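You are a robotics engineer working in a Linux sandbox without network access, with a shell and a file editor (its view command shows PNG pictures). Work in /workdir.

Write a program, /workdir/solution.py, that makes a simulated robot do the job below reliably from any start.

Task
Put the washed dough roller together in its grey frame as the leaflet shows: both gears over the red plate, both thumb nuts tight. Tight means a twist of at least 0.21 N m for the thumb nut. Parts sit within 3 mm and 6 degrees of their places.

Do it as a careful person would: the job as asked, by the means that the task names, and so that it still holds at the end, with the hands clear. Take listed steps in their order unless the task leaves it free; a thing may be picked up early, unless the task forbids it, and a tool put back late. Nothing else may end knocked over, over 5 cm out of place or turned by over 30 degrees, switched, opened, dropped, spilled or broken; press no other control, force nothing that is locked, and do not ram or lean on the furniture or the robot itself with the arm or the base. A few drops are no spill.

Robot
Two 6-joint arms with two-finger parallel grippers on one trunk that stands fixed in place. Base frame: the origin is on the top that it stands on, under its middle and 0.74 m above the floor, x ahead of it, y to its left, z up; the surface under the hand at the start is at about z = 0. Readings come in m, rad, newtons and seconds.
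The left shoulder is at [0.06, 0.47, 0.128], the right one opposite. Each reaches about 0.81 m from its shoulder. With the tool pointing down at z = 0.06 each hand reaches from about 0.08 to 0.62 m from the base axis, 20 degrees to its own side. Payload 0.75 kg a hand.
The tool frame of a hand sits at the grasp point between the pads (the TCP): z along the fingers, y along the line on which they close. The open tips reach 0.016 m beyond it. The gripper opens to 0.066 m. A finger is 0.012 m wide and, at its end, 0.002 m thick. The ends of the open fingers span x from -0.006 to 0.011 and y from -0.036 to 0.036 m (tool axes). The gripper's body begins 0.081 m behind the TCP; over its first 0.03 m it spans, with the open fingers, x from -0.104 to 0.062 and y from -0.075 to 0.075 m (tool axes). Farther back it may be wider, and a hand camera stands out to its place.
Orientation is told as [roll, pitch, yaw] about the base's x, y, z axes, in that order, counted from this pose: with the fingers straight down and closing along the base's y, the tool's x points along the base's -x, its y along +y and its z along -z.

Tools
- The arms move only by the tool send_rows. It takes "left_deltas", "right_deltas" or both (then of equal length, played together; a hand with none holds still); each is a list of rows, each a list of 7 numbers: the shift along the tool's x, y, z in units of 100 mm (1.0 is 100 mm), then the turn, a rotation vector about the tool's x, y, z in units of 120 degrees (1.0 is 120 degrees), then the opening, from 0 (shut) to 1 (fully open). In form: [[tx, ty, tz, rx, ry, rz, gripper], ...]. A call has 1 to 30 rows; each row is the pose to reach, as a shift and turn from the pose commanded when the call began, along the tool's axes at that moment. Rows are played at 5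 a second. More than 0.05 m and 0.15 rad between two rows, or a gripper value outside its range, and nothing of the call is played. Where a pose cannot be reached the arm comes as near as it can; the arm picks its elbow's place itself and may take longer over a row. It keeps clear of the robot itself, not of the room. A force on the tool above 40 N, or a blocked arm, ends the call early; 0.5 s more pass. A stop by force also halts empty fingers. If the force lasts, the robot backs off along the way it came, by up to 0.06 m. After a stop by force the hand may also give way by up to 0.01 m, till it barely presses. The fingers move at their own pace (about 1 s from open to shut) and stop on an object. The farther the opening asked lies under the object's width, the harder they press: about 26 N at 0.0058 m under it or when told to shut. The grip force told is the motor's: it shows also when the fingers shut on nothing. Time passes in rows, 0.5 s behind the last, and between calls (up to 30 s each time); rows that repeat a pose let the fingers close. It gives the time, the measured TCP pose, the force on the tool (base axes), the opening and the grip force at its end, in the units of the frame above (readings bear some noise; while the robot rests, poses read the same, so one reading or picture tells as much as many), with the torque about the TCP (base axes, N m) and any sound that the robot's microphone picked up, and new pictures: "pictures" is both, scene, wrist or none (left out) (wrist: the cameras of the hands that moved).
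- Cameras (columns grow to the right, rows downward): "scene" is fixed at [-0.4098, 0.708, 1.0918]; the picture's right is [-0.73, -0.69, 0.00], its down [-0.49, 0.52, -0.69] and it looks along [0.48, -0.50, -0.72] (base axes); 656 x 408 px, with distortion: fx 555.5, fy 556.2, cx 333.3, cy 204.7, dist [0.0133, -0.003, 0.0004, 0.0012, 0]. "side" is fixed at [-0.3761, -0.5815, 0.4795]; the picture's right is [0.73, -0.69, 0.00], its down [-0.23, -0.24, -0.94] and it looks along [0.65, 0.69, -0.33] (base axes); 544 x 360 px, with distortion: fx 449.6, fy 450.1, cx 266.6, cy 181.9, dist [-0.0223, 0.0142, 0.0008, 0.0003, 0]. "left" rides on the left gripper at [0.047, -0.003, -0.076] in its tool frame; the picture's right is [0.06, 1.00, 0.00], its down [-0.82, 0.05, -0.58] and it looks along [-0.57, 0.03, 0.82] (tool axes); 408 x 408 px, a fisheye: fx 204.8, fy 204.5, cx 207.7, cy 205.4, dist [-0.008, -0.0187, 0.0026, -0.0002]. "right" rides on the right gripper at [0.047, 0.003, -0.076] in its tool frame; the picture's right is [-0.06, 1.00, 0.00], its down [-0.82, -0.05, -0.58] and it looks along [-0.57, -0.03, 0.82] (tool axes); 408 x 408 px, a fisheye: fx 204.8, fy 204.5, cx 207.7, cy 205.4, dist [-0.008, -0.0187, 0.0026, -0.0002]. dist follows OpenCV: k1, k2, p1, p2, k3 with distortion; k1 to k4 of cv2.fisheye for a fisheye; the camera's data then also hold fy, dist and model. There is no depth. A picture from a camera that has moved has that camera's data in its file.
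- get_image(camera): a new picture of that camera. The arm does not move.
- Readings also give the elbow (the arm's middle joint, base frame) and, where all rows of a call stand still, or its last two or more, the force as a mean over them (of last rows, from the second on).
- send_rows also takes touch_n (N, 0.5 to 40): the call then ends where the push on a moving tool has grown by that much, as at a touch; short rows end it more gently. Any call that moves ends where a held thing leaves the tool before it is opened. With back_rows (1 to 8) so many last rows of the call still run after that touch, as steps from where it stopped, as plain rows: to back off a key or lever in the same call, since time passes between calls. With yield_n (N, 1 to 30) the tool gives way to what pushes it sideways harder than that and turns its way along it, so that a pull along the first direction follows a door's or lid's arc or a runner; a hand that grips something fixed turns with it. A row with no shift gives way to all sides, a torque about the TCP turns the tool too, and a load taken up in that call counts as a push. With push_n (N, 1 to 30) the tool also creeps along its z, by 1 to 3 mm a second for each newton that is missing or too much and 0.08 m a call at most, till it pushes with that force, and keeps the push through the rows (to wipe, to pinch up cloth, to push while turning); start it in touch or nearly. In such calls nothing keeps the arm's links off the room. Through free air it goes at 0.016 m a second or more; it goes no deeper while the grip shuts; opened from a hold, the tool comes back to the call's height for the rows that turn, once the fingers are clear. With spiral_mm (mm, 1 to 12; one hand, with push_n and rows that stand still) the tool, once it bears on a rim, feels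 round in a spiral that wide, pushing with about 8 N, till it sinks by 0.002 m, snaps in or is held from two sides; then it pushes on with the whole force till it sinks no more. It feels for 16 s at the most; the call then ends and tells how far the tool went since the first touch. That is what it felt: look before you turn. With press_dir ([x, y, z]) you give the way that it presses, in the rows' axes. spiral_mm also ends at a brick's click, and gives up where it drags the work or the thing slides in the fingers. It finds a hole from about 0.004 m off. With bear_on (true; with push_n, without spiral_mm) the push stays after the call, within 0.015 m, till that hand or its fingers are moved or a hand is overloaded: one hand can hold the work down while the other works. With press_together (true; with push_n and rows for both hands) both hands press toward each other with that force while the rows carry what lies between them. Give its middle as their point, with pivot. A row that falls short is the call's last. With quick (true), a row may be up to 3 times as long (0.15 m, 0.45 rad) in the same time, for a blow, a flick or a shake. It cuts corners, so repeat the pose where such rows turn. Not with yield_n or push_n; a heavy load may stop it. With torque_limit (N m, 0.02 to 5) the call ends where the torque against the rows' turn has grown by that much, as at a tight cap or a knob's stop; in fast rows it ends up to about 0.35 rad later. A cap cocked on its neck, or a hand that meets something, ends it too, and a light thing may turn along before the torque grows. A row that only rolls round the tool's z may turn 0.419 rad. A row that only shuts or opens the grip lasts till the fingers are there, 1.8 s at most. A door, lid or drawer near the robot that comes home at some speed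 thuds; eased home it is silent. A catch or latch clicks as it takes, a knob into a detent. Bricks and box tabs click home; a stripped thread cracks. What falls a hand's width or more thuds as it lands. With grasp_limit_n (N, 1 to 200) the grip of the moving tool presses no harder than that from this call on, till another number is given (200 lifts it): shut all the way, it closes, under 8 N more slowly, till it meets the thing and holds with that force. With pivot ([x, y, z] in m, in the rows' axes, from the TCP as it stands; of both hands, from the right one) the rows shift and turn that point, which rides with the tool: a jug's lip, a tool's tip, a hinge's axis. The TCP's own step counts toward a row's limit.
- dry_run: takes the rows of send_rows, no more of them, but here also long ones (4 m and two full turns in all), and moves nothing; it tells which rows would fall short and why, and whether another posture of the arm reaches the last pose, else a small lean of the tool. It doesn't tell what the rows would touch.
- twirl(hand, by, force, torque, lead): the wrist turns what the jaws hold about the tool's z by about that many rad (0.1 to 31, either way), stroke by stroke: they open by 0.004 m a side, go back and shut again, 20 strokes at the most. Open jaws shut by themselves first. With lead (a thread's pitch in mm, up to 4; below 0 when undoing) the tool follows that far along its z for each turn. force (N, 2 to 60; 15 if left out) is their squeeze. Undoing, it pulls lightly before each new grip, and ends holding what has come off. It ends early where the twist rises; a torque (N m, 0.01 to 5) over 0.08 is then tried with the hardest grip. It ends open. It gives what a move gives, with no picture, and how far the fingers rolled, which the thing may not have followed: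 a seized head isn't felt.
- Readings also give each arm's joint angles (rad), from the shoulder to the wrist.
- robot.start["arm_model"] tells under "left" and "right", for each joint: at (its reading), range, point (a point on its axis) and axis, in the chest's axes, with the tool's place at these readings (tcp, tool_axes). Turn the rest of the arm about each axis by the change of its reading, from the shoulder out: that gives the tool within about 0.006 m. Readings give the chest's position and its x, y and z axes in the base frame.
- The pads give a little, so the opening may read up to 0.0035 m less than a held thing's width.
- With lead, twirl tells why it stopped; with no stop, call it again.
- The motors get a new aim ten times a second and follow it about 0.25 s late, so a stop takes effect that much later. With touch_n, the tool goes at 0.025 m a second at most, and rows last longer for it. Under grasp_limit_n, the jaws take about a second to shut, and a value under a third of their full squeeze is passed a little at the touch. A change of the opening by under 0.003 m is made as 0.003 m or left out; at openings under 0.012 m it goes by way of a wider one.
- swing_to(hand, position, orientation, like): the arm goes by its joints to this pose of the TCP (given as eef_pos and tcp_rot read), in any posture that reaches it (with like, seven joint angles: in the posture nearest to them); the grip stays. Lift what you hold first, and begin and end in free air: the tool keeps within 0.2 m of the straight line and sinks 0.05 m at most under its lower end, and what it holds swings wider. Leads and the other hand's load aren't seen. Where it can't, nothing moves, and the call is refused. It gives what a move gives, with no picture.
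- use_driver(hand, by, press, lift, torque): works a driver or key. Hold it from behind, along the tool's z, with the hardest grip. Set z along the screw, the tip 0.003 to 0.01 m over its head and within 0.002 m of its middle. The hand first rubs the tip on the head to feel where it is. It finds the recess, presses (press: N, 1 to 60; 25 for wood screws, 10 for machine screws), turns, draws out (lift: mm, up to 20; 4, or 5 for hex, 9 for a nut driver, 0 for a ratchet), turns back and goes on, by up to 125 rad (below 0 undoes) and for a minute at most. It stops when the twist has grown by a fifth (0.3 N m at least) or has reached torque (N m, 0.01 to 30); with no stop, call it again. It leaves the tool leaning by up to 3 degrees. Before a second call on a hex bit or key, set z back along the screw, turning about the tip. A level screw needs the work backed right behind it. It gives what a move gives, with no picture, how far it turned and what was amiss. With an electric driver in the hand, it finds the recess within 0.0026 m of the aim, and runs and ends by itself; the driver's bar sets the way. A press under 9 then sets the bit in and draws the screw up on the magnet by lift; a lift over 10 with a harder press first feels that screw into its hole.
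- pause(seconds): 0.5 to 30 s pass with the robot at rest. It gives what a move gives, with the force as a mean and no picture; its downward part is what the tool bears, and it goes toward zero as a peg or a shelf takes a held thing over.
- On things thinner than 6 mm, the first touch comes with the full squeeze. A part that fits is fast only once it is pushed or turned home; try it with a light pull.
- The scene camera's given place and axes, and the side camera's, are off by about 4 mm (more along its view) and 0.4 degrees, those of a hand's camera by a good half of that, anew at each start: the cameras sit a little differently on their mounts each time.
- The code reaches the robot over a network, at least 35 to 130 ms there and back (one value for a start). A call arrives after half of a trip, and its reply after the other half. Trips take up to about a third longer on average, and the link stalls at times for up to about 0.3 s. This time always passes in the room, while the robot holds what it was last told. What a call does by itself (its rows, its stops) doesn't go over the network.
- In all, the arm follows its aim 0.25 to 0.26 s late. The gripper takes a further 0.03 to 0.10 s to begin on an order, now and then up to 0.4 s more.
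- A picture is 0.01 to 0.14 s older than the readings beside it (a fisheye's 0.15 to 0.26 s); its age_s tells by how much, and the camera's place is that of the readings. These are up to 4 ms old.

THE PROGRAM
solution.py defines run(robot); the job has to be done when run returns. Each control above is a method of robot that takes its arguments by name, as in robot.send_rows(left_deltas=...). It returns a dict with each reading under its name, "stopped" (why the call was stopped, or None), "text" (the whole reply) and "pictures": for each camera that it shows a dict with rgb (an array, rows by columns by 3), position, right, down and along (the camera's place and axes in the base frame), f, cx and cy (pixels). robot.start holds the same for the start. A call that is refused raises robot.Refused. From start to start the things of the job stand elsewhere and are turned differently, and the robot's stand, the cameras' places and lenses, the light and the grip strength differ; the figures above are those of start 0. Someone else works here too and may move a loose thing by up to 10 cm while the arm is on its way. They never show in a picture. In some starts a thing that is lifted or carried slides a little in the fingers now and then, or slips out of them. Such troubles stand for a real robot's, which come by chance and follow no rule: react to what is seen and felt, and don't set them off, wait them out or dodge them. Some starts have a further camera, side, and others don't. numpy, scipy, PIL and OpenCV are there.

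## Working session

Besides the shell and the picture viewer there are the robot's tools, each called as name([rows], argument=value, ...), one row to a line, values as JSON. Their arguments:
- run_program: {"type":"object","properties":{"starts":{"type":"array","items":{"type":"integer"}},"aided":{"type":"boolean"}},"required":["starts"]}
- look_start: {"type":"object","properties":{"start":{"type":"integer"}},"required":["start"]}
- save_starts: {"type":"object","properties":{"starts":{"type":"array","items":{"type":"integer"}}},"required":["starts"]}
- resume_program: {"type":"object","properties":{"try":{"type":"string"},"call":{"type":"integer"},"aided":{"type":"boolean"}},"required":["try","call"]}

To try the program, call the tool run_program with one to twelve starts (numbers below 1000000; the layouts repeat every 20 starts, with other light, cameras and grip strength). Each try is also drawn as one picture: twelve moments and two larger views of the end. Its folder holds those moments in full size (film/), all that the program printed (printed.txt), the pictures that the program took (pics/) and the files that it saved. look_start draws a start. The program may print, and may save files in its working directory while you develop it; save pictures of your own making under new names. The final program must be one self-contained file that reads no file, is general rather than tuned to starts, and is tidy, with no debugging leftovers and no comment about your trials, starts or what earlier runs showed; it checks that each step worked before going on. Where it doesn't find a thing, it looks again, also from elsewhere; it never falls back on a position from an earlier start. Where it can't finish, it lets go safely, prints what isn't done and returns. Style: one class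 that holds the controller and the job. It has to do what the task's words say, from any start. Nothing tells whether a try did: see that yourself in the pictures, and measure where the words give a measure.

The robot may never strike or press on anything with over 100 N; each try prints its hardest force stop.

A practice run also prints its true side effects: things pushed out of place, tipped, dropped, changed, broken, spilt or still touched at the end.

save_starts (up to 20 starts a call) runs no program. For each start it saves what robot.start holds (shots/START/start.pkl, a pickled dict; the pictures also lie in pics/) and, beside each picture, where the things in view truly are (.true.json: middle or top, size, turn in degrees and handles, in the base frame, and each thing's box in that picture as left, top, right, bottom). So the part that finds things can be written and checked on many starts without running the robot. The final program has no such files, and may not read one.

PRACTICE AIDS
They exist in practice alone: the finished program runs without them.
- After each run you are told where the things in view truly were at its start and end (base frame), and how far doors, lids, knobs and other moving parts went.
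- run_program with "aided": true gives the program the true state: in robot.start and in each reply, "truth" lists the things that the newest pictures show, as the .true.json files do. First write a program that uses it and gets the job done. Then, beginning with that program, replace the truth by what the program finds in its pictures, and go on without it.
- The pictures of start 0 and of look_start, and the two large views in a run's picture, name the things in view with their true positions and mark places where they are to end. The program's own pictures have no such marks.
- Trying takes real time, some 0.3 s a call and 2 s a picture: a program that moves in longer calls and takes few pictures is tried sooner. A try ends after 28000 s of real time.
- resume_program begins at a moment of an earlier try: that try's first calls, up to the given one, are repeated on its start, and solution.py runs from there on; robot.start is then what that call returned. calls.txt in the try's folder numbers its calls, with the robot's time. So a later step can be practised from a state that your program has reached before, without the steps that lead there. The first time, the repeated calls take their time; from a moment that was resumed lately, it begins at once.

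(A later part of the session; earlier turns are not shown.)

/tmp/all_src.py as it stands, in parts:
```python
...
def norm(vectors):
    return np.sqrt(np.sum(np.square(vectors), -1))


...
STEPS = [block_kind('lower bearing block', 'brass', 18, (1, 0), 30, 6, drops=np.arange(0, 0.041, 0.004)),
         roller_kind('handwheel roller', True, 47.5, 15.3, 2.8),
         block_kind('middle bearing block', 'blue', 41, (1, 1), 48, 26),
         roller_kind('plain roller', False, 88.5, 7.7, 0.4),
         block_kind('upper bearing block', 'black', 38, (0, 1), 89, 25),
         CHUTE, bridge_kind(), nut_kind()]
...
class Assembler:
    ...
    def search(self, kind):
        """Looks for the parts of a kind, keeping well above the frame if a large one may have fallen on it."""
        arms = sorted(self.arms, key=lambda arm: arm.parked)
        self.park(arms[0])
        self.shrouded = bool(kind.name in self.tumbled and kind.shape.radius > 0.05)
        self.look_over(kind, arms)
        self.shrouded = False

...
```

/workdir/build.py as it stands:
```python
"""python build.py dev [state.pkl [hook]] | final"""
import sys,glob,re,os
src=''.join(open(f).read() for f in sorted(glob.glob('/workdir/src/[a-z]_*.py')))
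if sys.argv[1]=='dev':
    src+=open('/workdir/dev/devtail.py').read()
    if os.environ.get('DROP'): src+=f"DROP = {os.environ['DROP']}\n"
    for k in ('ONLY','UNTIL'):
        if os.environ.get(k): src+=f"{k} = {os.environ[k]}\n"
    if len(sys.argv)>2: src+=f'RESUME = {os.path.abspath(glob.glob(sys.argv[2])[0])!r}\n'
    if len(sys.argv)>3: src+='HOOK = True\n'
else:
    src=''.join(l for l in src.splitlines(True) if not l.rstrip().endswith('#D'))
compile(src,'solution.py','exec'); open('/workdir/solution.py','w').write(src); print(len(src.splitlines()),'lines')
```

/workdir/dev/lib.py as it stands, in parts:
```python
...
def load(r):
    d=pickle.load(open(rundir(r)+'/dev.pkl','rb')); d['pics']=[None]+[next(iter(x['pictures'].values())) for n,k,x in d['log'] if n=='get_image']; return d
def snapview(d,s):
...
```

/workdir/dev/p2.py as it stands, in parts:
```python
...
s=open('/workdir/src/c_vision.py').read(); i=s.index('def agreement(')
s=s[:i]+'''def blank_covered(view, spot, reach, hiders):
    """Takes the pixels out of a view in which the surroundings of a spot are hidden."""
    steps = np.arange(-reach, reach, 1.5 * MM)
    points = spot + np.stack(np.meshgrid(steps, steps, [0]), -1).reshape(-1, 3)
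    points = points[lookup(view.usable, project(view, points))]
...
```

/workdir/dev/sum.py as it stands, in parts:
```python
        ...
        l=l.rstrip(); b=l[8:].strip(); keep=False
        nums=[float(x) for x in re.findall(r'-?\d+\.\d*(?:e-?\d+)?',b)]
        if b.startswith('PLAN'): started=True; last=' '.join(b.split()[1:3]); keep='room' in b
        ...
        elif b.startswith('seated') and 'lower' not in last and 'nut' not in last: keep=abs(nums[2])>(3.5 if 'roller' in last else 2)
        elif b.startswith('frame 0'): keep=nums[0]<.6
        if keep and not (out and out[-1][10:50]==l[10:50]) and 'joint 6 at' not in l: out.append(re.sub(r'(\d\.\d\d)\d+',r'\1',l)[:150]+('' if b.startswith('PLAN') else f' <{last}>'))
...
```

```bash
cd /workdir; DROP=0.6 ONLY='[2,4]' UNTIL=4 python build.py dev
```

```text
2337 lines
```

run_program(starts=[3,4,5,9,10,13,16,17], aided=true)

```text
start 3: the program ran to its end; ended at 591 s after 296 calls; force stops 0; side effects: none; picture: runs/027_start3/film.png
truly, at the start (base frame, m): lower bearing block middle [0.313, -0.215, 0.009], turned 159.0 degrees; lower bearing block middle [0.277, -0.104, 0.009], turned 33.0 degrees; middle bearing block middle [0.166, -0.255, 0.021], turned 127.0 degrees; middle bearing block middle [0.465, -0.201, 0.021], turned -140.0 degrees; upper bearing block middle [0.031, -0.115, 0.019], turned 81.0 degrees; upper bearing block middle [0.44, -0.324, 0.019], turned -35.0 degrees; handwheel roller middle [0.245, 0.337, 0.036], turned -86.0 degrees; plain roller middle [0.334, 0.352, 0.036], turned -86.0 degrees; dough chute middle [0.54, 0.402, 0.017], turned 51.0 degrees; dough chute middle [0.366, -0.122, 0.017], turned -94.0 degrees; bridge bar middle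 [0.356, 0.033, 0.006], turned -95.0 degrees; thumb nut middle [0.057, 0.344, 0.008], turned -13.0 degrees; thumb nut middle [0.247, -0.235, 0.008], turned 80.0 degrees; dough roller leaflet middle [0.523, 0.071, 0.133], turned -88.0 degrees; roller rest middle [0.288, 0.355, 0.02], turned -86.0 degrees
truly, at the end (base frame, m): lower bearing block middle [0.22, 0.005, 0.039], turned 90.0 degrees; lower bearing block middle [0.22, 0.135, 0.039], turned -90.0 degrees; middle bearing block middle [0.22, 0.005, 0.069], turned -90.0 degrees; middle bearing block middle [0.22, 0.135, 0.069], turned -90.0 degrees; upper bearing block middle [0.22, 0.135, 0.108], turned -90.0 degrees; upper bearing block middle [0.22, 0.005, 0.108], turned 90.0 degrees; handwheel roller middle [0.221, 0.055, 0.048], turned -90.0 degrees; plain roller middle [0.22, 0.065, 0.089], turned -90.0 degrees; dough chute middle [0.54, 0.402, 0.017], turned 51.0 degrees; dough chute middle [0.366, -0.122, 0.017], turned -94.0 degrees; bridge bar middle [0.356, 0.033, 0.006], turned -95.0 degrees; thumb nut middle [0.057, 0.344, 0.008], turned -13.0 degrees; thumb nut middle [0.247, -0.235, 0.008], turned 80.0 degrees; roller rest middle [0.288, 0.355, 0.02], turned -86.0 degrees
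calls 296 pics 61 cpu 91

start 4: the program ran to its end; ended at 4542 s after 1770 calls; force stops 4, the hardest at 67 N; side effects: roller top1 on the floor; picture: runs/027_start4/film.png
truly, at the start (base frame, m): lower bearing block middle [0.488, -0.216, 0.009], turned -167.0 degrees; lower bearing block middle [0.428, -0.063, 0.009], turned 136.0 degrees; middle bearing block middle [0.298, -0.106, 0.021], turned 111.0 degrees; middle bearing block middle [0.171, -0.063, 0.021], turned 45.0 degrees; upper bearing block middle [0.095, -0.135, 0.019], turned -59.0 degrees; upper bearing block middle [0.446, -0.156, 0.019], turned -102.0 degrees; handwheel roller middle [0.283, 0.366, 0.036], turned -90.0 degrees; plain roller middle [0.373, 0.375, 0.036], turned -90.0 degrees; dough chute middle [0.55, 0.451, 0.017], turned 69.0 degrees; dough chute middle [0.465, -0.323, 0.017], turned -117.0 degrees; bridge bar middle [0.452, 0.062, 0.006], turned -92.0 degrees; thumb nut middle [0.149, 0.242, 0.008], turned -83.0 degrees; thumb nut middle [0.564, -0.159, 0.008], turned -35.0 degrees; dough roller leaflet middle [0.631, 0.105, 0.133], turned -91.0 degrees; roller rest middle [0.327, 0.381, 0.02], turned -90.0 degrees
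truly, at the end (base frame, m): lower bearing block middle [0.32, 0.005, 0.039], turned 90.0 degrees; lower bearing block middle [0.32, 0.135, 0.039], turned -90.0 degrees; middle bearing block middle [0.32, 0.005, 0.069], turned 90.0 degrees; middle bearing block middle [0.32, 0.135, 0.069], turned 90.0 degrees; upper bearing block middle [0.32, 0.005, 0.108], turned -90.0 degrees; upper bearing block middle [-0.467, 0.184, -0.729], turned -148.0 degrees; handwheel roller middle [0.32, 0.055, 0.048], turned -90.0 degrees; plain roller middle [0.32, 0.064, 0.089], turned -90.0 degrees; dough chute middle [0.55, 0.451, 0.017], turned 69.0 degrees; dough chute middle [0.465, -0.323, 0.017], turned -117.0 degrees; bridge bar middle [0.452, 0.062, 0.006], turned -92.0 degrees; thumb nut middle [0.149, 0.242, 0.008], turned -83.0 degrees; thumb nut middle [0.564, -0.159, 0.008], turned -35.0 degrees; roller rest middle [0.33, 0.381, 0.02], turned -90.0 degrees
Not done: no upper bearing block was found that a hand can take. Still to set in: upper bearing block.
calls 1770 pics 575 cpu 1826

start 5: the program ran to its end; ended at 1043 s after 479 calls; force stops 0; side effects: none; picture: runs/027_start5/film.png
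truly, at the start (base frame, m): lower bearing block middle [0.23, -0.327, 0.009], turned 158.0 degrees; lower bearing block middle [0.464, -0.49, 0.009], turned -113.0 degrees; middle bearing block middle [0.463, -0.402, 0.021], turned -66.0 degrees; middle bearing block middle [0.194, -0.188, 0.021], turned -125.0 degrees; upper bearing block middle [0.552, -0.362, 0.019], turned -59.0 degrees; upper bearing block middle [0.373, -0.406, 0.019], turned 140.0 degrees; handwheel roller middle [0.163, 0.159, 0.036], turned -89.0 degrees; plain roller middle [0.253, 0.168, 0.036], turned -89.0 degrees; dough chute middle [0.516, 0.231, 0.017], turned -38.0 degrees; dough chute middle [0.369, -0.302, 0.017], turned 163.0 degrees; bridge bar middle [0.461, -0.034, 0.006], turned -89.0 degrees; thumb nut middle [0.461, 0.139, 0.008], turned 4.0 degrees; thumb nut middle [0.133, -0.287, 0.008], turned -146.0 degrees; roller rest middle [0.207, 0.174, 0.02], turned -89.0 degrees
truly, at the end (base frame, m): lower bearing block middle [0.32, -0.015, 0.039], turned 90.0 degrees; lower bearing block middle [0.32, -0.145, 0.039], turned 90.0 degrees; middle bearing block middle [0.32, -0.015, 0.069], turned -90.0 degrees; middle bearing block middle [0.32, -0.145, 0.069], turned 90.0 degrees; upper bearing block middle [0.32, -0.145, 0.108], turned -90.0 degrees; upper bearing block middle [0.32, -0.015, 0.108], turned -90.0 degrees; handwheel roller middle [0.32, -0.095, 0.048], turned -90.0 degrees; plain roller middle [0.32, -0.085, 0.089], turned -90.0 degrees; dough chute middle [0.516, 0.231, 0.017], turned -38.0 degrees; dough chute middle [0.369, -0.302, 0.017], turned 163.0 degrees; bridge bar middle [0.461, -0.034, 0.006], turned -89.0 degrees; thumb nut middle [0.461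, 0.139, 0.008], turned 4.0 degrees; thumb nut middle [0.133, -0.287, 0.008], turned -146.0 degrees; roller rest middle [0.208, 0.174, 0.02], turned -89.0 degrees
calls 479 pics 109 cpu 225

start 9: the program ran to its end; ended at 781 s after 387 calls; force stops 0; side effects: none; picture: runs/027_start9/film.png
truly, at the start (base frame, m): lower bearing block middle [0.119, -0.212, 0.009], turned 95.0 degrees; lower bearing block middle [0.299, -0.304, 0.009], turned 21.0 degrees; middle bearing block middle [0.224, -0.173, 0.021], turned 72.0 degrees; middle bearing block middle [0.146, -0.143, 0.021], turned -176.0 degrees; upper bearing block middle [0.36, -0.308, 0.019], turned 4.0 degrees; upper bearing block middle [0.228, -0.255, 0.019], turned -116.0 degrees; handwheel roller middle [0.202, 0.317, 0.036], turned -94.0 degrees; plain roller middle [0.292, 0.319, 0.036], turned -94.0 degrees; dough chute middle [0.392, 0.162, 0.017], turned -104.0 degrees; dough chute middle [0.374, -0.159, 0.017], turned -71.0 degrees; bridge bar middle [0.432, -0.012, 0.006], turned -90.0 degrees; thumb nut middle [0.037, 0.097, 0.008], turned 14.0 degrees; thumb nut middle [0.436, -0.342, 0.008], turned -102.0 degrees; roller rest middle [0.247, 0.328, 0.02], turned -94.0 degrees
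truly, at the end (base frame, m): lower bearing block middle [0.27, 0.085, 0.039], turned 90.0 degrees; lower bearing block middle [0.27, -0.045, 0.039], turned 90.0 degrees; middle bearing block middle [0.27, -0.045, 0.069], turned -90.0 degrees; middle bearing block middle [0.27, 0.085, 0.069], turned 90.0 degrees; upper bearing block middle [0.27, -0.045, 0.108], turned -90.0 degrees; upper bearing block middle [0.27, 0.085, 0.108], turned -90.0 degrees; handwheel roller middle [0.27, 0.006, 0.048], turned -90.0 degrees; plain roller middle [0.27, 0.014, 0.089], turned -90.0 degrees; dough chute middle [0.392, 0.162, 0.017], turned -104.0 degrees; dough chute middle [0.374, -0.159, 0.017], turned -71.0 degrees; bridge bar middle [0.432, -0.012, 0.006], turned -90.0 degrees; thumb nut middle [0.037, 0.097, 0.008], turned 14.0 degrees; thumb nut middle [0.436, -0.342, 0.008], turned -102.0 degrees; roller rest middle [0.247, 0.328, 0.02], turned -94.0 degrees
calls 387 pics 77 cpu 135

start 10: the program ran to its end; ended at 10512 s after 3900 calls; force stops 0; side effects: none; picture: runs/027_start10/film.png
truly, at the start (base frame, m): lower bearing block middle [0.337, -0.301, 0.009], turned -164.0 degrees; lower bearing block middle [0.4, -0.471, 0.009], turned -160.0 degrees; middle bearing block middle [0.233, -0.293, 0.021], turned -39.0 degrees; middle bearing block middle [0.068, -0.192, 0.021], turned -66.0 degrees; upper bearing block middle [0.133, -0.164, 0.019], turned -7.0 degrees; upper bearing block middle [0.112, -0.036, 0.019], turned 26.0 degrees; handwheel roller middle [0.149, 0.138, 0.036], turned -89.0 degrees; plain roller middle [0.239, 0.148, 0.036], turned -89.0 degrees; dough chute middle [0.355, 0.185, 0.017], turned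 -64.0 degrees; dough chute middle [0.491, -0.442, 0.017], turned -65.0 degrees; bridge bar middle [0.419, -0.087, 0.006], turned -90.0 degrees; thumb nut middle [0.451, 0.276, 0.008], turned -143.0 degrees; thumb nut middle [0.063, -0.124, 0.008], turned -13.0 degrees; dough roller leaflet middle [0.582, -0.087, 0.133], turned -90.0 degrees
truly, at the end (base frame, m): lower bearing block middle [0.27, -0.015, 0.039], turned -90.0 degrees; lower bearing block middle [0.269, -0.145, 0.039], turned 90.0 degrees; middle bearing block middle [0.27, -0.015, 0.069], turned -90.0 degrees; middle bearing block middle [0.27, -0.145, 0.069], turned 90.0 degrees; upper bearing block middle [0.27, -0.015, 0.108], turned 90.0 degrees; upper bearing block middle [0.183, 0.184, 0.017], turned 108.0 degrees; handwheel roller middle [0.27, -0.094, 0.048], turned -90.0 degrees; plain roller middle [0.271, -0.087, 0.089], turned -90.0 degrees; dough chute middle [0.355, 0.185, 0.017], turned -64.0 degrees; dough chute middle [0.491, -0.442, 0.017], turned -65.0 degrees; bridge bar middle [0.419, -0.087, 0.006], turned -90.0 degrees; thumb nut middle [0.451, 0.276, 0.008], turned -143.0 degrees; thumb nut middle [0.059, -0.126, 0.008], turned -28.0 degrees; roller rest middle [0.192, 0.154, 0.02], turned -89.0 degrees
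Not done: the parts would not go in. Still to set in: upper bearing block.
calls 3900 pics 1247 cpu 3556

start 13: the program ran to its end; ended at 1717 s after 678 calls; force stops 0; side effects: roller top0 on the floor; picture: runs/027_start13/film.png
truly, at the start (base frame, m): lower bearing block middle [0.493, -0.147, 0.009], turned -61.0 degrees; lower bearing block middle [0.331, -0.14, 0.009], turned 125.0 degrees; middle bearing block middle [0.107, -0.228, 0.021], turned -46.0 degrees; middle bearing block middle [0.139, 0.03, 0.021], turned -151.0 degrees; upper bearing block middle [0.406, -0.151, 0.019], turned -33.0 degrees; upper bearing block middle [0.411, -0.227, 0.019], turned -47.0 degrees; handwheel roller middle [0.213, 0.277, 0.036], turned -114.0 degrees; plain roller middle [0.299, 0.248, 0.036], turned -114.0 degrees; dough chute middle [0.422, 0.191, 0.017], turned 88.0 degrees; dough chute middle [0.319, -0.309, 0.017], turned 119.0 degrees; bridge bar middle [0.451, 0.002, 0.006], turned -91.0 degrees; thumb nut middle [0.499, 0.367, 0.008], turned -127.0 degrees; thumb nut middle [0.552, -0.262, 0.008], turned 138.0 degrees; roller rest middle [0.26, 0.272, 0.02], turned -114.0 degrees; dough roller leaflet middle [0.634, 0.02, 0.133], turned -90.0 degrees
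truly, at the end (base frame, m): lower bearing block middle [0.32, -0.045, 0.039], turned -90.0 degrees; lower bearing block middle [0.32, 0.085, 0.039], turned -91.0 degrees; middle bearing block middle [0.32, -0.045, 0.069], turned -90.0 degrees; middle bearing block middle [0.32, 0.085, 0.069], turned 90.0 degrees; upper bearing block middle [-0.285, -0.035, -0.721], turned 95.0 degrees; upper bearing block middle [0.32, -0.045, 0.108], turned 90.0 degrees; handwheel roller middle [0.32, 0.005, 0.048], turned -90.0 degrees; plain roller middle [0.32, 0.014, 0.089], turned -90.0 degrees; dough chute middle [0.422, 0.191, 0.017], turned 88.0 degrees; dough chute middle [0.319, -0.309, 0.017], turned 119.0 degrees; bridge bar middle [0.451, 0.002, 0.006], turned -91.0 degrees; thumb nut middle [0.499, 0.367, 0.008], turned -127.0 degrees; thumb nut middle [0.552, -0.262, 0.008], turned 138.0 degrees; roller rest middle [0.262, 0.271, 0.02], turned -114.0 degrees
Not done: no upper bearing block was found that a hand can take. Still to set in: upper bearing block.
calls 678 pics 204 cpu 587

start 16: the program ran to its end; ended at 15310 s after 5469 calls; force stops 2, the hardest at 40 N; side effects: none; picture: runs/027_start16/film.png
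truly, at the start (base frame, m): lower bearing block middle [0.383, -0.365, 0.009], turned 101.0 degrees; lower bearing block middle [0.176, -0.245, 0.009], turned -5.0 degrees; middle bearing block middle [0.087, 0.026, 0.021], turned -26.0 degrees; middle bearing block middle [0.368, -0.097, 0.021], turned -87.0 degrees; upper bearing block middle [0.202, -0.151, 0.019], turned 171.0 degrees; upper bearing block middle [0.079, -0.133, 0.019], turned -24.0 degrees; handwheel roller middle [0.135, 0.246, 0.036], turned -91.0 degrees; plain roller middle [0.225, 0.253, 0.036], turned -91.0 degrees; dough chute middle [0.335, 0.206, 0.017], turned 61.0 degrees; dough chute middle [0.477, -0.267, 0.017], turned -27.0 degrees; bridge bar middle [0.365, 0.033, 0.006], turned -93.0 degrees; thumb nut middle [0.466, 0.306, 0.008], turned 150.0 degrees; thumb nut middle [0.339, -0.164, 0.008], turned 33.0 degrees; roller rest middle [0.18, 0.259, 0.02], turned -91.0 degrees
truly, at the end (base frame, m): lower bearing block middle [0.22, -0.045, 0.039], turned 90.0 degrees; lower bearing block middle [0.22, 0.085, 0.039], turned 90.0 degrees; middle bearing block middle [0.22, 0.085, 0.069], turned -90.0 degrees; middle bearing block middle [0.22, -0.045, 0.069], turned -90.0 degrees; upper bearing block middle [0.193, -0.466, 0.011], turned -59.0 degrees; upper bearing block middle [0.22, 0.085, 0.108], turned 90.0 degrees; handwheel roller middle [0.22, 0.007, 0.048], turned -90.0 degrees; plain roller middle [0.219, 0.014, 0.089], turned -90.0 degrees; dough chute middle [0.335, 0.206, 0.017], turned 61.0 degrees; dough chute middle [0.477, -0.267, 0.017], turned -27.0 degrees; bridge bar middle [0.365, 0.033, 0.006], turned -93.0 degrees; thumb nut middle [0.466, 0.306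, 0.008], turned 150.0 degrees; thumb nut middle [0.339, -0.164, 0.008], turned 33.0 degrees; roller rest middle [0.181, 0.259, 0.02], turned -91.0 degrees
Not done: the parts would not go in. Still to set in: upper bearing block.
calls 5469 pics 1760 cpu 5176

start 17: the program ran to its end; ended at 861 s after 401 calls; force stops 0; side effects: none; picture: runs/027_start17/film.png
truly, at the start (base frame, m): lower bearing block middle [0.094, -0.059, 0.009], turned 155.0 degrees; lower bearing block middle [0.252, -0.35, 0.009], turned -124.0 degrees; middle bearing block middle [0.403, -0.393, 0.021], turned 141.0 degrees; middle bearing block middle [0.292, -0.407, 0.021], turned -86.0 degrees; upper bearing block middle [0.394, -0.231, 0.019], turned 105.0 degrees; upper bearing block middle [0.509, -0.325, 0.019], turned 180.0 degrees; handwheel roller middle [0.142, 0.249, 0.036], turned -116.0 degrees; plain roller middle [0.227, 0.217, 0.036], turned -116.0 degrees; dough chute middle [0.468, 0.383, 0.017], turned -117.0 degrees; dough chute middle [0.187, -0.219, 0.017], turned 173.0 degrees; bridge bar middle [0.414, -0.019, 0.006], turned 81.0 degrees; thumb nut middle [0.456, 0.258, 0.008], turned 19.0 degrees; thumb nut middle [0.335, -0.319, 0.008], turned -7.0 degrees; roller rest middle [0.188, 0.243, 0.02], turned -116.0 degrees
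truly, at the end (base frame, m): lower bearing block middle [0.27, 0.035, 0.039], turned 90.0 degrees; lower bearing block middle [0.27, -0.095, 0.039], turned 90.0 degrees; middle bearing block middle [0.27, 0.035, 0.069], turned -90.0 degrees; middle bearing block middle [0.27, -0.095, 0.069], turned -90.0 degrees; upper bearing block middle [0.27, 0.035, 0.108], turned 90.0 degrees; upper bearing block middle [0.27, -0.095, 0.108], turned -90.0 degrees; handwheel roller middle [0.27, -0.045, 0.048], turned -90.0 degrees; plain roller middle [0.269, -0.036, 0.089], turned -90.0 degrees; dough chute middle [0.468, 0.383, 0.017], turned -117.0 degrees; dough chute middle [0.187, -0.219, 0.017], turned 173.0 degrees; bridge bar middle [0.414, -0.019, 0.006], turned 81.0 degrees; thumb nut middle [0.456, 0.258, 0.008], turned 19.0 degrees; thumb nut middle [0.335, -0.319, 0.008], turned -7.0 degrees; roller rest middle [0.188, 0.243, 0.02], turned -116.0 degrees
calls 401 pics 88 cpu 142
```

```bash
cd /workdir; sed -i "s/elif b.startswith('frame 0'): keep=nums\[0\]<.6/elif b.startswith('frame 0'): keep=0<nums[0]<.55/" dev/sum.py; for s in 3 5 9 17 13; do python dev/sum.py 027_start$s/ 12 2>/dev/null; grep -h "DROP\|inspect\|STOP\|adopted" runs/027_start$s/log.txt | head -8 | cut -c1-150; echo; done; for s in 4 10 16; do echo == $s; grep -h "DROP\|inspect\|STOP\|adopted\|PLAN\|no grip\|unlist" runs/027_start$s/log.txt | sed -n '/DROP upper/,$p' | head -22 | cut -c1-160; done
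```

```text
163 p38 ! DROP middle bearing block [ 118.6 60.2 157.6]
271 p61 ! DROP middle bearing block [-31.3 -9.8 264. ]
382 p85 ! DROP upper bearing block [ 120.7 75.3 164.7]

133 p32 STOP send_rows stopped in row 6 (left hand): the held thing left the tool; the commanded pose is now the measured one at [ 146.1 -135.4 82.6] 
287 p58 ! DROP upper bearing block [ -0.4 -81.5 120. ]

152 p37 ! DROP middle bearing block [-49.1 22.5 177.4]
201 p56 ! inspect middle bearing block [274.5 -53.5 89.8] 5 0.81 (([274.4, -56.4, 88.4]), ([-0., -0., 1.]))
300 p69 ! DROP upper bearing block [ 104.3 19.7 180.3]

149 p36 ! DROP middle bearing block [-22.3 -60.9 155.7]
352 p68 ! DROP upper bearing block [-41.3 -19.3 197.2]
395 p87 ! inspect upper bearing block [ 281.9 18.6 42.4] 5 0.45 (([ 279.5, 22.8, 66.3]), ([ 0., -0., 1.]))
408 p92 ! inspect upper bearing block [ 476.4 756.3 16.2] 5 0.16 (([ 475.9, 740.9, 28.1]), ([-0., -0., -1.]))
419 p97 ! inspect upper bearing block [ 294.3 106.8 33.3] 5 0.0 False
433 p102! inspect upper bearing block [ 472.6 629.7 11.8] 5 0.17 (([ 482.6, 634.7, 13.8]), ([-0., 1., -0.]))
474 p120! inspect upper bearing block [ 321.2 -664. 15.5] 5 0.37 (([ 323. , -658.8, 20.3]), ([-0., 1., 0.]))
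515 p138! inspect upper bearing block [ 321.4 -664.6 15.7] 5 0.38 (([ 331.7, -658.8, 11.3]), ([-1., 0., -0.]))

== 4
362 p76 ! DROP upper bearing block [ 117.7 59.3 138.9]
370 p78 PLAN upper bearing block right from [ 90.1 -136.4 0. ] to [ 65. 0.] via None cost 6.2=0.3+5.9+0.0 tilt 20 drop 0.0
401 p82 PLAN upper bearing block right from [ 490.3 -157.6 11.5] to [-65. 0.] via (([116.5, -90.5]), ([-1., 0., 0.])) cost 93.7=0.3+0.3+12.0 tilt 20 drop 0.0
422 p85 PLAN upper bearing block right from [116.5 -90.5 11.5] to [-65. 0.] via (([ 140., 0.]), ([ 0., 0., 1.])) cost 19.1=1.2+1.8+12.0 tilt 40 drop 0.0
443 p88 PLAN upper bearing block left from [ 140. 0. 0.] to [-65. 0.] via None cost 4.1=0.0+4.1+0.0 tilt 0 drop 0.0
458 p91 ! DROP upper bearing block [ -5.4 -53.6 139.2]
501 p110! inspect upper bearing block [ 291.8 63.4 43.6] 5 0.51 (([ 286.9, 63.9, 67.5]), ([-0., 1., -0.]))
501 p110PLAN upper bearing block left from [ 287.4 82.9 67.5] to [-65. 0.] via (([ 130.5, 43.5]), ([ 0., 1., 0.])) cost 23.0=16.0+0.0+0.0 tilt 7 drop 0.0
521 p111! no grip [-1.9 0.5 0.1 0.2 0.3 0.1]
522 p111NO PLAN upper bearing block 0 [] [13]
551 p124PLAN upper bearing block left from [ 490.2 786.2 0. ] to [-65. 0.] via None cost 4.2=0.0+4.1+0.0 tilt 0 drop 0.0
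554 p125  unlist upper bearing block [ 490.2 786.2] 0.43 0.0 0.13
554 p125NO PLAN upper bearing block 0 [] [13]
582 p138PLAN upper bearing block right from [ 251.8 28.4 0. ] to [-65. 0.] via (([ 140., 0.]), ([ 0., 0., 1.])) cost 29.9=13.1+0.7+12.0 tilt 30 drop 0.0
586 p139  unlist upper bearing block [ 251.8 28.4] 0.45 0.47 0.32
586 p139NO PLAN upper bearing block 0 [] [13]
627 p157! inspect upper bearing block [ 319.5 -620.2 14. ] 5 0.28 (([ 309.1, -626.8, 24.8]), ([-0.7, -0.6, 0.4]))
642 p162! inspect upper bearing block [ 289.3 61.7 41.6] 5 0.51 (([ 290.5, 55.6, 65.2]), ([ 0.1, 0. , 1. ]))
642 p162PLAN upper bearing block left from [ 293.3 55.9 46.4] to [-65. 0.] via (([ 140., 0.]), ([ 0., 0., 1.])) cost 23.4=7.0+0.3+12.0 tilt 28 drop 0.0
663 p163! no grip [ 0.6 0.2 -0.1 -0.1 -0.6 0.2]
665 p163NO PLAN upper bearing block 0 [] [13]
705 p181! inspect upper bearing block [ 292.2 64.4 45.8] 5 0.54 (([ 286.4, 74. , 67.4]), ([-0., 0., -1.]))
== 10
270 p57 ! DROP upper bearing block [-100.6 -20.2 197.1]
316 p76 ! inspect upper bearing block [ 285.1 -764.4 15.1] 5 0.33 (([ 276.3, -764.1, 23.7]), ([ 0.7, 0.7, 0.2]))
328 p81 ! inspect upper bearing block [242.8 -86.5 46. ] 5 0.55 (([239.4, -78.9, 61.5]), ([-0.2, -0.1, 1. ]))
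328 p81 NO PLAN upper bearing block 1 [0] [9, 26]
369 p99 ! inspect upper bearing block [ 284.9 -764.4 15.4] 5 0.33 (([ 276.8, -770.4, 26.8]), ([-0.7, -0.6, 0.2]))
381 p104! inspect upper bearing block [244.4 -81.4 46.4] 5 0.53 (([239.4, -81. , 67.7]), ([-0. , -0.8, 0.6]))
381 p104PLAN upper bearing block right from [240.1 -95.9 55.9] to [ 65. 0.] via (([ 419., 80.]), ([ 0., 1., 0.])) cost 38.9=16.6+8.2+0.0 tilt 48 drop 0.0
401 p105! no grip [-0.1 0.1 0.6 0.8 0.3 -0.4]
402 p105PLAN upper bearing block right from [ 135.1 -166.6 0. ] to [-65. 0.] via None cost 4.2=0.1+4.1+0.0 tilt 10 drop 0.0
410 p106STOP send_rows stopped in row 6 (right hand): the held thing left the tool; the commanded pose is now the measured one at [ 135.9 -162.4 86.8] w 0.0
454 p125! inspect upper bearing block [ 285.1 -764.2 15.4] 5 0.33 (([ 284.1, -768.9, 23.3]), ([-0.6, -0.7, 0.4]))
466 p130! inspect upper bearing block [239.5 -97.9 55.9] 5 0.54 (([241.6, -88.2, 70.9]), ([-0.1, -0.1, -1. ]))
466 p130PLAN upper bearing block right from [242.6 -90.6 89.7] to [ 65. 0.] via (([129.5, -43.5]), ([-1., 0., 0.])) cost 104.8=8.1+1.4+12.0 tilt 57 drop 0.0
486 p131! no grip [ 0.6 1.1 1.2 -0.1 0.2 0.6]
487 p131PLAN upper bearing block right from [ 154.4 -154. 11.5] to [ 65. 0.] via (([ 119., -220.]), ([-1., 0., 0.])) cost 93.3=0.1+0.1+12.0 tilt 10 drop 0.0
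505 p134PLAN upper bearing block right from [ 119. -220. 11.5] to [ 65. 0.] via (([120., -60.]), ([ 0., 0., 1.])) cost 22.1=1.2+3.5+12.0 tilt 40 drop 0.0
523 p137PLAN upper bearing block right from [120. -60. 0.] to [-65. 0.] via None cost 4.3=0.0+4.3+0.0 tilt 0 drop 0.0
533 p139STOP send_rows heard: thud | stopped in row 18 (right hand): the held thing left the tool; the commanded pose is now the measured one at [200. -34.5 188
577 p158! inspect upper bearing block [ 285. -764.3 15.2] 5 0.34 (([ 278.8, -767.2, 26.9]), ([-0.8, -0.6, 0.1]))
589 p163! inspect upper bearing block [240.2 -96.4 55.2] 5 0.53 (([239.8, -87.4, 65.9]), ([-0., -0., 1.]))
601 p168! inspect upper bearing block [ 271.9 -202.5 11.4] 5 0.5 (([ 253.3, -184.9, 12.9]), ([-1., -0., -0.]))
620 p173! inspect upper bearing block [300.2 -56.2 39.2] 5 0.0 False
== 16
309 p60 ! DROP upper bearing block [109.5 -35.7 128.6]
317 p62 PLAN upper bearing block left from [ 76.1 -135.3 -0. ] to [-65. 0.] via None cost 5.1=0.4+4.7+0.0 tilt 20 drop 0.0
340 p66 PLAN upper bearing block right from [ 165.2 -202.2 0. ] to [ 65. 0.] via None cost 5.4=0.0+5.4+0.0 tilt 0 drop 0.0
344 p67 PLAN upper bearing block right from [ 165.3 -205.1 38. ] to [ 65. 0.] via (([ 83.5, -170.5]), ([ 0., 1., 0.])) cost 16.9=1.9+1.8+5.0 tilt 40 drop 0.0
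361 p70 PLAN upper bearing block right from [ 83.5 -170.5 19. ] to [ 65. 0.] via None cost 8.2=1.8+6.4+0.0 tilt 50 drop 0.0
374 p72 ! DROP upper bearing block [ 67.5 -13.5 177.7]
419 p91 ! inspect upper bearing block [ 218.2 -668.1 14.7] 5 0.34 (([ 211.2, -657.1, 8. ]), ([-1., -0., -0.]))
430 p96 ! inspect upper bearing block [ 225.5 -101.6 11.4] 5 0.37 (([214.9, -93. , 7.2]), ([-0., 1., 0.]))
437 p99 ! inspect upper bearing block [ 609.9 -642.6 31.6] 3 0.28 (([ 633.9, -635.3, 23.2]), ([-0.6, -0.7, 0.4]))
451 p104! inspect upper bearing block [ 249.1 13.6 53.1] 5 0.54 (([ 249.6, 7.2, 72.2]), ([-0. , 1. , -0.1]))
451 p104PLAN upper bearing block left from [249.1 -11.7 73.8] to [ 65. 0.] via (([ 119., -180.]), ([ 0., 1., 0.])) cost 28.2=18.7+1.3+0.0 tilt 27 drop 0.0
480 p105! no grip [ 0.8 -2.4 4.2 0.1 -0.1 -0.3]
481 p105NO PLAN upper bearing block 0 [] [14]
527 p123! inspect upper bearing block [ 247.4 25. 47.6] 5 0.0 False
542 p128! inspect upper bearing block [ 453. 626.3 24.2] 5 0.21 (([ 450.3, 658.6, 27. ]), ([-1., 0., 0.]))
560 p133! inspect upper bearing block [270. -69.7 12. ] 5 0.41 (([233.6, -82.8, 10.7]), ([-1., -0., -0.]))
571 p138! inspect upper bearing block [ 255.7 67.3 103. ] 5 0.5 (([ 248.4, 49. , 64.7]), ([-0., 1., 0.]))
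613 p156! inspect upper bearing block [ 218.5 -667.8 14.9] 5 0.35 (([ 212.5, -649.9, 15.3]), ([-1., -0., 0.]))
628 p161! inspect upper bearing block [186.1 -0.2 53. ] 5 0.49 (([181.2, -6.8, 65.3]), ([-0., 0., -1.]))
635 p164! inspect upper bearing block [ 610.3 -638.4 30.6] 3 0.28 (([ 632.1, -654. , 20. ]), ([ 0.6, 0.7, 0.5]))
635 p164NO PLAN upper bearing block 0 [] [14]
676 p182! inspect upper bearing block [ 218.4 -667.8 14.6] 5 0.34 (([ 211. , -659.9, 25.2]), ([-1., -0., -0.]))
```

```bash
cd /workdir/dev; ls -la ../runs/027*/dev.pkl | awk '{print $5,$9}'; cat > t50.py <<'E'
from lib import *
import re,collections
R=collections.defaultdict(list)
for f in sorted(glob.glob('/workdir/runs/0[12][0-9]*/dev.pkl')):
    lines=[l for l in open(f.replace('dev.pkl','log.txt')) if '! inspect' in l and 'False' not in l]
    if not lines or int(f.split('/')[-2][:3])<21: continue
    d=pickle.load(open(f,'rb')); gi=[x for n,k,x in d['log'] if n=='get_image']
    for l in lines:
        p=int(re.search(r' p(\d+)',l).group(1)); kind=[k for k in STEPS if 'inspect '+k.name in l][0]
        nums=[float(x) for x in re.findall(r'-?\d+\.\d*',l)]; sc=nums[3]; mid=np.array(nums[4:7])
        T=[t['centre'] for x in gi[max(0,p-5):p] for t in x.get('truth') or [] if t['name']==kind.name]
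        e=min([norm(mid-np.array(t)*1e3) for t in T]+[999])
        R[kind.name,'true' if e<14 else 'near' if e<40 else 'false'].append(sc)
for k,v in sorted(R.items()): print(k,sorted(v)[::-1][:12])
E
python t50.py; grep -h "inspect" ../runs/027_start{4,10,16,13}/log.txt | grep -v False | sed 's/.*\] [0-9] //' | awk '{print $1}' | sort -r | uniq -c | head -8; ls ../runs/027_start10 | grep -v state; ls ../runs/027_start10/pics | wc -l
```

```text
309027023 ../runs/027_start10/dev.pkl
50449491 ../runs/027_start13/dev.pkl
457566113 ../runs/027_start16/dev.pkl
24564696 ../runs/027_start17/dev.pkl
16498914 ../runs/027_start3/dev.pkl
130367402 ../runs/027_start4/dev.pkl
30177824 ../runs/027_start5/dev.pkl
18611963 ../runs/027_start9/dev.pkl
('lower bearing block', 'true') [0.83, 0.8, 0.78, 0.71]
('middle bearing block', 'true') [0.81]
('plain roller', 'true') [0.7]
('upper bearing block', 'false') [0.59, 0.59, 0.58, 0.58, 0.58, 0.58, 0.58, 0.58, 0.57, 0.57, 0.57, 0.57]
('upper bearing block', 'near') [0.25]
('upper bearing block', 'true') [0.33]
      2 0.59
      6 0.58
     11 0.57
     10 0.56
     19 0.55
     23 0.54
     15 0.53
      8 0.52
calls.txt
dev.pkl
film
film.png
log.txt
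pics
printed.txt
solution.py
2502
```

```bash
cd /workdir/dev; cat > trim.py <<'E'
"""keep only the first N pictures of a run"""
import sys,pickle,shutil
f=f'/workdir/runs/{sys.argv[1]}'; N=int(sys.argv[2]); d=pickle.load(open(f+'/dev.pkl','rb')); n=0
for i,(name,k,x) in enumerate(d['log']):
    n+=name=='get_image'
    if n>N: break
d['log']=d['log'][:i]; d['snaps']=[s for s in d['snaps'] if s['pic']<=N]; pickle.dump(d,open(f+'/dev.pkl','wb'))
E
python trim.py 027_start10 300; python trim.py 027_start16 200; python trim.py 027_start4 400
grep -n "inspect" ../runs/027_start10/log.txt | sed -n 8,24p | cut -c1-130; grep -n "STOP" ../runs/027_start{4,16}/log.txt | cut -c1-260; grep "PLAN\|check" ../runs/027_start10/log.txt | sed -n '/^523/,$p' | head -12 | cut -c1-110
```

```text
348:589 p163! inspect upper bearing block [240.2 -96.4 55.2] 5 0.53 (([239.8, -87.4, 65.9]), ([-0., -0., 1.]))
355:601 p168! inspect upper bearing block [ 271.9 -202.5 11.4] 5 0.5 (([ 253.3, -184.9, 12.9]), ([-1., -0., -0.]))
362:620 p173! inspect upper bearing block [300.2 -56.2 39.2] 5 0.0 False
440:776 p216! inspect upper bearing block [ 285. -764.1 15.5] 5 0.33 (([ 276.4, -745. , 11.9]), ([-1., -0., 0.]))
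447:788 p221! inspect upper bearing block [244.4 -81.9 46.3] 5 0.57 (([243. , -83.1, 66.6]), ([-0.1, -0.3, -0.9]))
477:852 p240! inspect upper bearing block [ 284.7 -761.9 15.4] 5 0.34 (([ 291.1, -756.9, 19.3]), ([ 0., 1., -0.]))
484:864 p245! inspect upper bearing block [243.3 -87.4 47.8] 5 0.54 (([242.8, -92.2, 70.9]), ([ 0.1, 1. , -0. ]))
515:927 p264! inspect upper bearing block [ 285.2 -761.2 15.6] 5 0.35 (([ 281. , -759.7, 23.3]), ([-0.8, -0.5, -0.1]))
522:939 p269! inspect upper bearing block [244.3 -92.7 42.6] 5 0.0 False
529:950 p274! inspect upper bearing block [243.3 -89.3 49.9] 5 0.57 (([242. , -88.7, 66.2]), ([-0., 1., -0.]))
560:1011 p293! inspect upper bearing block [ 284.6 -760.7 15.8] 5 0.35 (([ 281.3, -759.3, 23.9]), ([-0.8, -0.6, -0. ]))
567:1023 p298! inspect upper bearing block [240.3 -96.7 54.4] 5 0.55 (([ 239. , -100.1, 75.4]), ([ 0., 0., 1.]))
597:1084 p317! inspect upper bearing block [ 284.7 -760.5 15.6] 5 0.35 (([ 284.6, -756.4, 21.3]), ([ 0., 1., -0.]))
604:1096 p322! inspect upper bearing block [241.9 -93.8 44.6] 5 0.48 (([239.2, -91.1, 66. ]), ([ 0., 0., 1.]))
611:1107 p327! inspect upper bearing block [243.5 -88.2 50.6] 5 0.56 (([238.4, -69.4, 65.3]), ([-0., -0., 1.]))
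641:1170 p346! inspect upper bearing block [ 284.6 -761.7 15.4] 5 0.37 (([ 285.6, -758.5, 27.9]), ([-0.8, -0.6, 0.3]))
648:1182 p351! inspect upper bearing block [243.9 -85.5 46.4] 5 0.56 (([241.3, -93. , 71.8]), ([ 0., 0., -1.]))
../runs/027_start4/log.txt:78:110 p30 STOP send_rows stopped in row 6 (left hand): the held thing left the tool; the commanded pose is now the measured one at [ 286. 362.8 88. ] w 0.0
../runs/027_start4/log.txt:97:133 p37 STOP send_rows stopped in row 6 (left hand): the force on the tool passed its limit at 50 N (the readings are from after the stop); the commanded pose is now the measured one at [ 310.7 44.5 96.5] w 36.0
../runs/027_start4/log.txt:588:1006 p291STOP send_rows stopped in row 4 (left hand): the force on the tool passed its limit at 67 N (the readings are from after the stop); the commanded pose is now the measured one at [ 282. 72.6 56.8] w 43.9
../runs/027_start4/log.txt:590:1009 p292STOP send_rows stopped in row 3 (left hand): the force on the tool passed its limit at 53 N (the readings are from after the stop); the commanded pose is now the measured one at [ 282.1 72.7 57. ] w 43.9
../runs/027_start4/log.txt:591:1011 p292STOP send_rows stopped in row 3 (left hand): the force on the tool passed its limit at 44 N (the readings are from after the stop); the commanded pose is now the measured one at [ 282.3 72.7 57.1] w 43.5
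../runs/027_start4/log.txt:592:1013 p292STOP send_rows stopped in row 7 (left hand): the held thing left the tool; the commanded pose is now the measured one at [ 276.3 50.5 70.7] w 11.6
../runs/027_start16/log.txt:53: 67 p23 STOP send_rows stopped in row 2 (right hand): the force on the tool passed its limit at 40 N (the readings are from after the stop); the commanded pose is now the measured one at [ 177.5 -233.8 32.2] w 36.8
../runs/027_start16/log.txt:59: 75 p24 STOP send_rows stopped in row 2 (right hand): the force on the tool passed its limit at 40 N (the readings are from after the stop); the commanded pose is now the measured one at [ 176.5 -234.3 31.7] w 37.0
../runs/027_start16/log.txt:2236:4403 p1414STOP send_rows stopped in row 21 (right hand): the arm was blocked; the commanded pose is now the measured one at [ 530.1 -505.9 339.9] w 52.0
523 p137PLAN upper bearing block right from [120. -60. 0.] to [-65. 0.] via None cost 4.3=0.0+4.3+0.0 tilt 0 d
648 p186PLAN upper bearing block right from [239.8 -87.4 46.9] to [ 65. 0.] via (([ 140., -120.]), ([ 0., 0., 
669 p187PLAN upper bearing block left from [ 42.6 119.2 38. ] to [ 65. 0.] via (([129.5, -43.5]), ([-1., 0., 0
691 p190PLAN upper bearing block right from [129.5 -43.5 11.5] to [ 65. 0.] via (([120., -60.]), ([ 0., 0., 1.
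713 p194PLAN upper bearing block right from [120. -60. 0.] to [-65. 0.] via None cost 4.3=0.0+4.3+0.0 tilt 0 d
735 p198  check upper bearing block 0.76 0.73 0.76 0.73 [-0.2 0.6 0.2 0.4 0.3 0. ]
735 p198NO PLAN upper bearing block 0 [] [9]
788 p221PLAN upper bearing block right from [246. -89.4 84.2] to [ 65. 0.] via (([ 119., -220.]), ([-1., 0., 0
810 p222NO PLAN upper bearing block 0 [] [9]
864 p245PLAN upper bearing block right from [243.7 -73.3 71.4] to [ 65. 0.] via (([ 156.5, -110.5]), ([ 0., 1.
885 p246NO PLAN upper bearing block 0 [] [9]
950 p274PLAN upper bearing block right from [242.1 -69.7 66.2] to [ 65. 0.] via (([129.5, -43.5]), ([ 0., 1., 
```

```bash
cd /workdir; sed -n 46,72p runs/027_start16/log.txt | grep -v "CHECKPOINT" | cut -c1-190; echo; sed -n 74,112p runs/027_start4/log.txt | grep -v "CHECKPOINT\|settle" | cut -c1-170
```

```text
 54 p21   entered [ 0.4 0.2 -88.3 -0.2 -0.2 -0.1] entry 98.0
 55 p21   seated [ -0. 0.5 -25.6 -0.2 -0.1 -0. ]
 60 p22   frame 0.77 0.82 [ 1.1 3.3 -2. 0.1 -0.1 -0.3]
 60 p22   check lower bearing block 0.81 0.64 0.76 0.89 [ 0.6 -0.3 0.5 0.2 -0.1 -0.3]
 60 p22 PLAN lower bearing block right from [ 170.1 -246.9 -0. ] to [-65. 0.] via None cost 19.9=4.9+15.0+0.0 tilt 40 drop 36.0
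 62 p23   close look 0.8 [-1.2 0.1 -0. 0. -0. -2.7] z 0.6
 67 p23 STOP send_rows stopped in row 2 (right hand): the force on the tool passed its limit at 40 N (the readings are from after the stop); the commanded pose is now the measured one at [ 1
 67 p23   settle 2 [ -5.1 -1.4 -12.4 -0.8 -0.6 -1.5]
 67 p23 ! no grip [ -5.1 -1.4 -12.4 -0.8 -0.6 -1.5]
 69 p23 PLAN lower bearing block right from [ 171.2 -247.1 -0. ] to [-65. 0.] via None cost 20.2=5.2+15.0+0.0 tilt 40 drop 36.0
 71 p24   close look 0.79 [-0.1 0.1 -0. -0. -0. 0.3] z 1.1
 75 p24 STOP send_rows stopped in row 2 (right hand): the force on the tool passed its limit at 40 N (the readings are from after the stop); the commanded pose is now the measured one at [ 1
 75 p24   settle 1 [ -4.1 -1. -11.5 -0.9 -0.1 -1. ]
 75 p24 ! no grip [ -4.1 -1. -11.5 -0.9 -0.1 -1. ]
 77 p24 PLAN lower bearing block right from [ 171.3 -247.2 -0. ] to [-65. 0.] via None cost 20.1=5.1+15.0+0.0 tilt 40 drop 36.0
 79 p25   close look 0.78 [-0.1 -0.1 0. -0. 0. -0.1] z 0.9
 86 p25   settle 5 [ 4.3 -1.6 5.6 0.7 -0.7 0.6]
 86 p25 ! no grip [ 4.3 -1.6 5.6 0.7 -0.7 0.6]
 87 p25 PLAN lower bearing block right from [ 171.4 -247.1 -0. ] to [-65. 0.] via None cost 20.1=5.1+15.0+0.0 tilt 40 drop 36.0
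 89 p26   close look 0.78 [ 0.3 0.1 0. 0. 0. 0.2] z 1.2
 92 p26   settle 1 [ 1.3 -1.3 0.8 -0.6 0.3 0.1]
 94 p26   gripped 22.4 [ 2.5 -1.6 0.7 -0.6 0.3 0.2]
 96 p27   held 0.81 0.78 0.87 [ 0.2 -0.2 0.9 0.4 -0.2 0.1] w 22.4

102 p29 PLAN handwheel roller left from [ 284.5 379.3 36. ] to [ 0.6 0. ] via None cost 9.5=0.4+9.1+0.0 tilt 20 drop 0.0
104 p30   close look 0.77 [ 0. -0.7 0. -0. 0. 0. ] z -1.4
109 p30   gripped 39.1 [-1.9 0. 0. -0.3 -0.5 -0.1]
110 p30 STOP send_rows stopped in row 6 (left hand): the held thing left the tool; the commanded pose is now the measured one at [ 286. 362.8 88. ] w 0.0
110 p30 SLIP handwheel roller [ 286.1 378.1 80.4]
116 p32   frame 0.79 0.81 [ 0.1 -2.3 0.3 0.1 0.5 0.2]
116 p32   check lower bearing block 0.8 0.44 0.6 0.89 [ 0.6 0. 0.4 -0.3 -0.3 0.3]
119 p33   frame 0.75 0.78 [ 0.2 -1. -0.2 0.1 -0.1 -0.1]
119 p33   check lower bearing block 0.8 0.87 0.8 0.89 [-1.1 -0.2 0.4 -0.2 0.4 -0.1]
119 p33 PLAN handwheel roller left from [ 284.7 365.5 36. ] to [ 0.6 0. ] via None cost 9.5=0.4+9.1+0.0 tilt 20 drop 0.0
121 p34   close look 0.67 [ 0.1 0.5 0. 0. -0. -0.2] z -1.3
126 p34   gripped 39.1 [-0.9 0.6 -0. -0.2 -0.3 -0. ]
128 p35   held 0.64 0.61 0.95 [-0.9 0.3 -1.1 0.2 -0.3 0.2] w 39.1
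130 p36   held 0.63 0.65 0.95 [ 1.1 -0.2 2.9 0.1 -1.3 -0.2] w 39.1
130 p36   frame 0.7 0.31 [-0. -0.2 -0.3 -0. 0.2 0.1]
132 p37   held 0.51 0.0 0.82 [-5.8 -0.9 4.2 0.9 30.6 0.1] w 35.7
132 p37   frame 0.64 0.32 [ 0. -0.4 0.2 0.2 -0.1 0.2]
132 p37 ! put aside True False
133 p37 STOP send_rows stopped in row 6 (left hand): the force on the tool passed its limit at 50 N (the readings are from after the stop); the commanded pose is now the 
135 p37   route short by 23.7 ends [-6.2, 0.4] gap -5.8
137 p38   held 0.5 0.0 0.92 [-4.8 -0.8 -2.5 0.3 -4.8 0.7] w 36.0
139 p38   set down [ 0. -0.7 4.8 -0.3 0.1 0.3]
142 p38 PLAN handwheel roller left from [ 147.2 72.5 22.5] to [ 0.6 0. ] via None cost 9.5=0.4+9.1+0.0 tilt 23 drop 0.0
144 p39   unlist handwheel roller [ 147.2 72.5] 0.53 0.43 0.48
144 p39   close look 0.67 [ 0. 0. 0. 0. 0. 0.] z False
144 p39 PLAN handwheel roller left from [ 170.9 99.4 22.5] to [ 0.6 0. ] via None cost 9.5=0.4+9.1+0.0 tilt 23 drop 0.0
146 p40   close look 0.78 [-0.2 -0.5 0. -0. 0. -0. ] z -0.9
151 p40   gripped 39.4 [-0.6 0.7 -0.7 -0.3 -0. -0.1]
153 p41   held 0.75 0.48 0.95 [-1.3 0.4 -1.4 -0.1 -0.8 0.3] w 39.4
155 p42   held 0.73 0.44 0.95 [ 0.8 -0. 0.9 0.1 1.8 -0.3] w 39.1
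```

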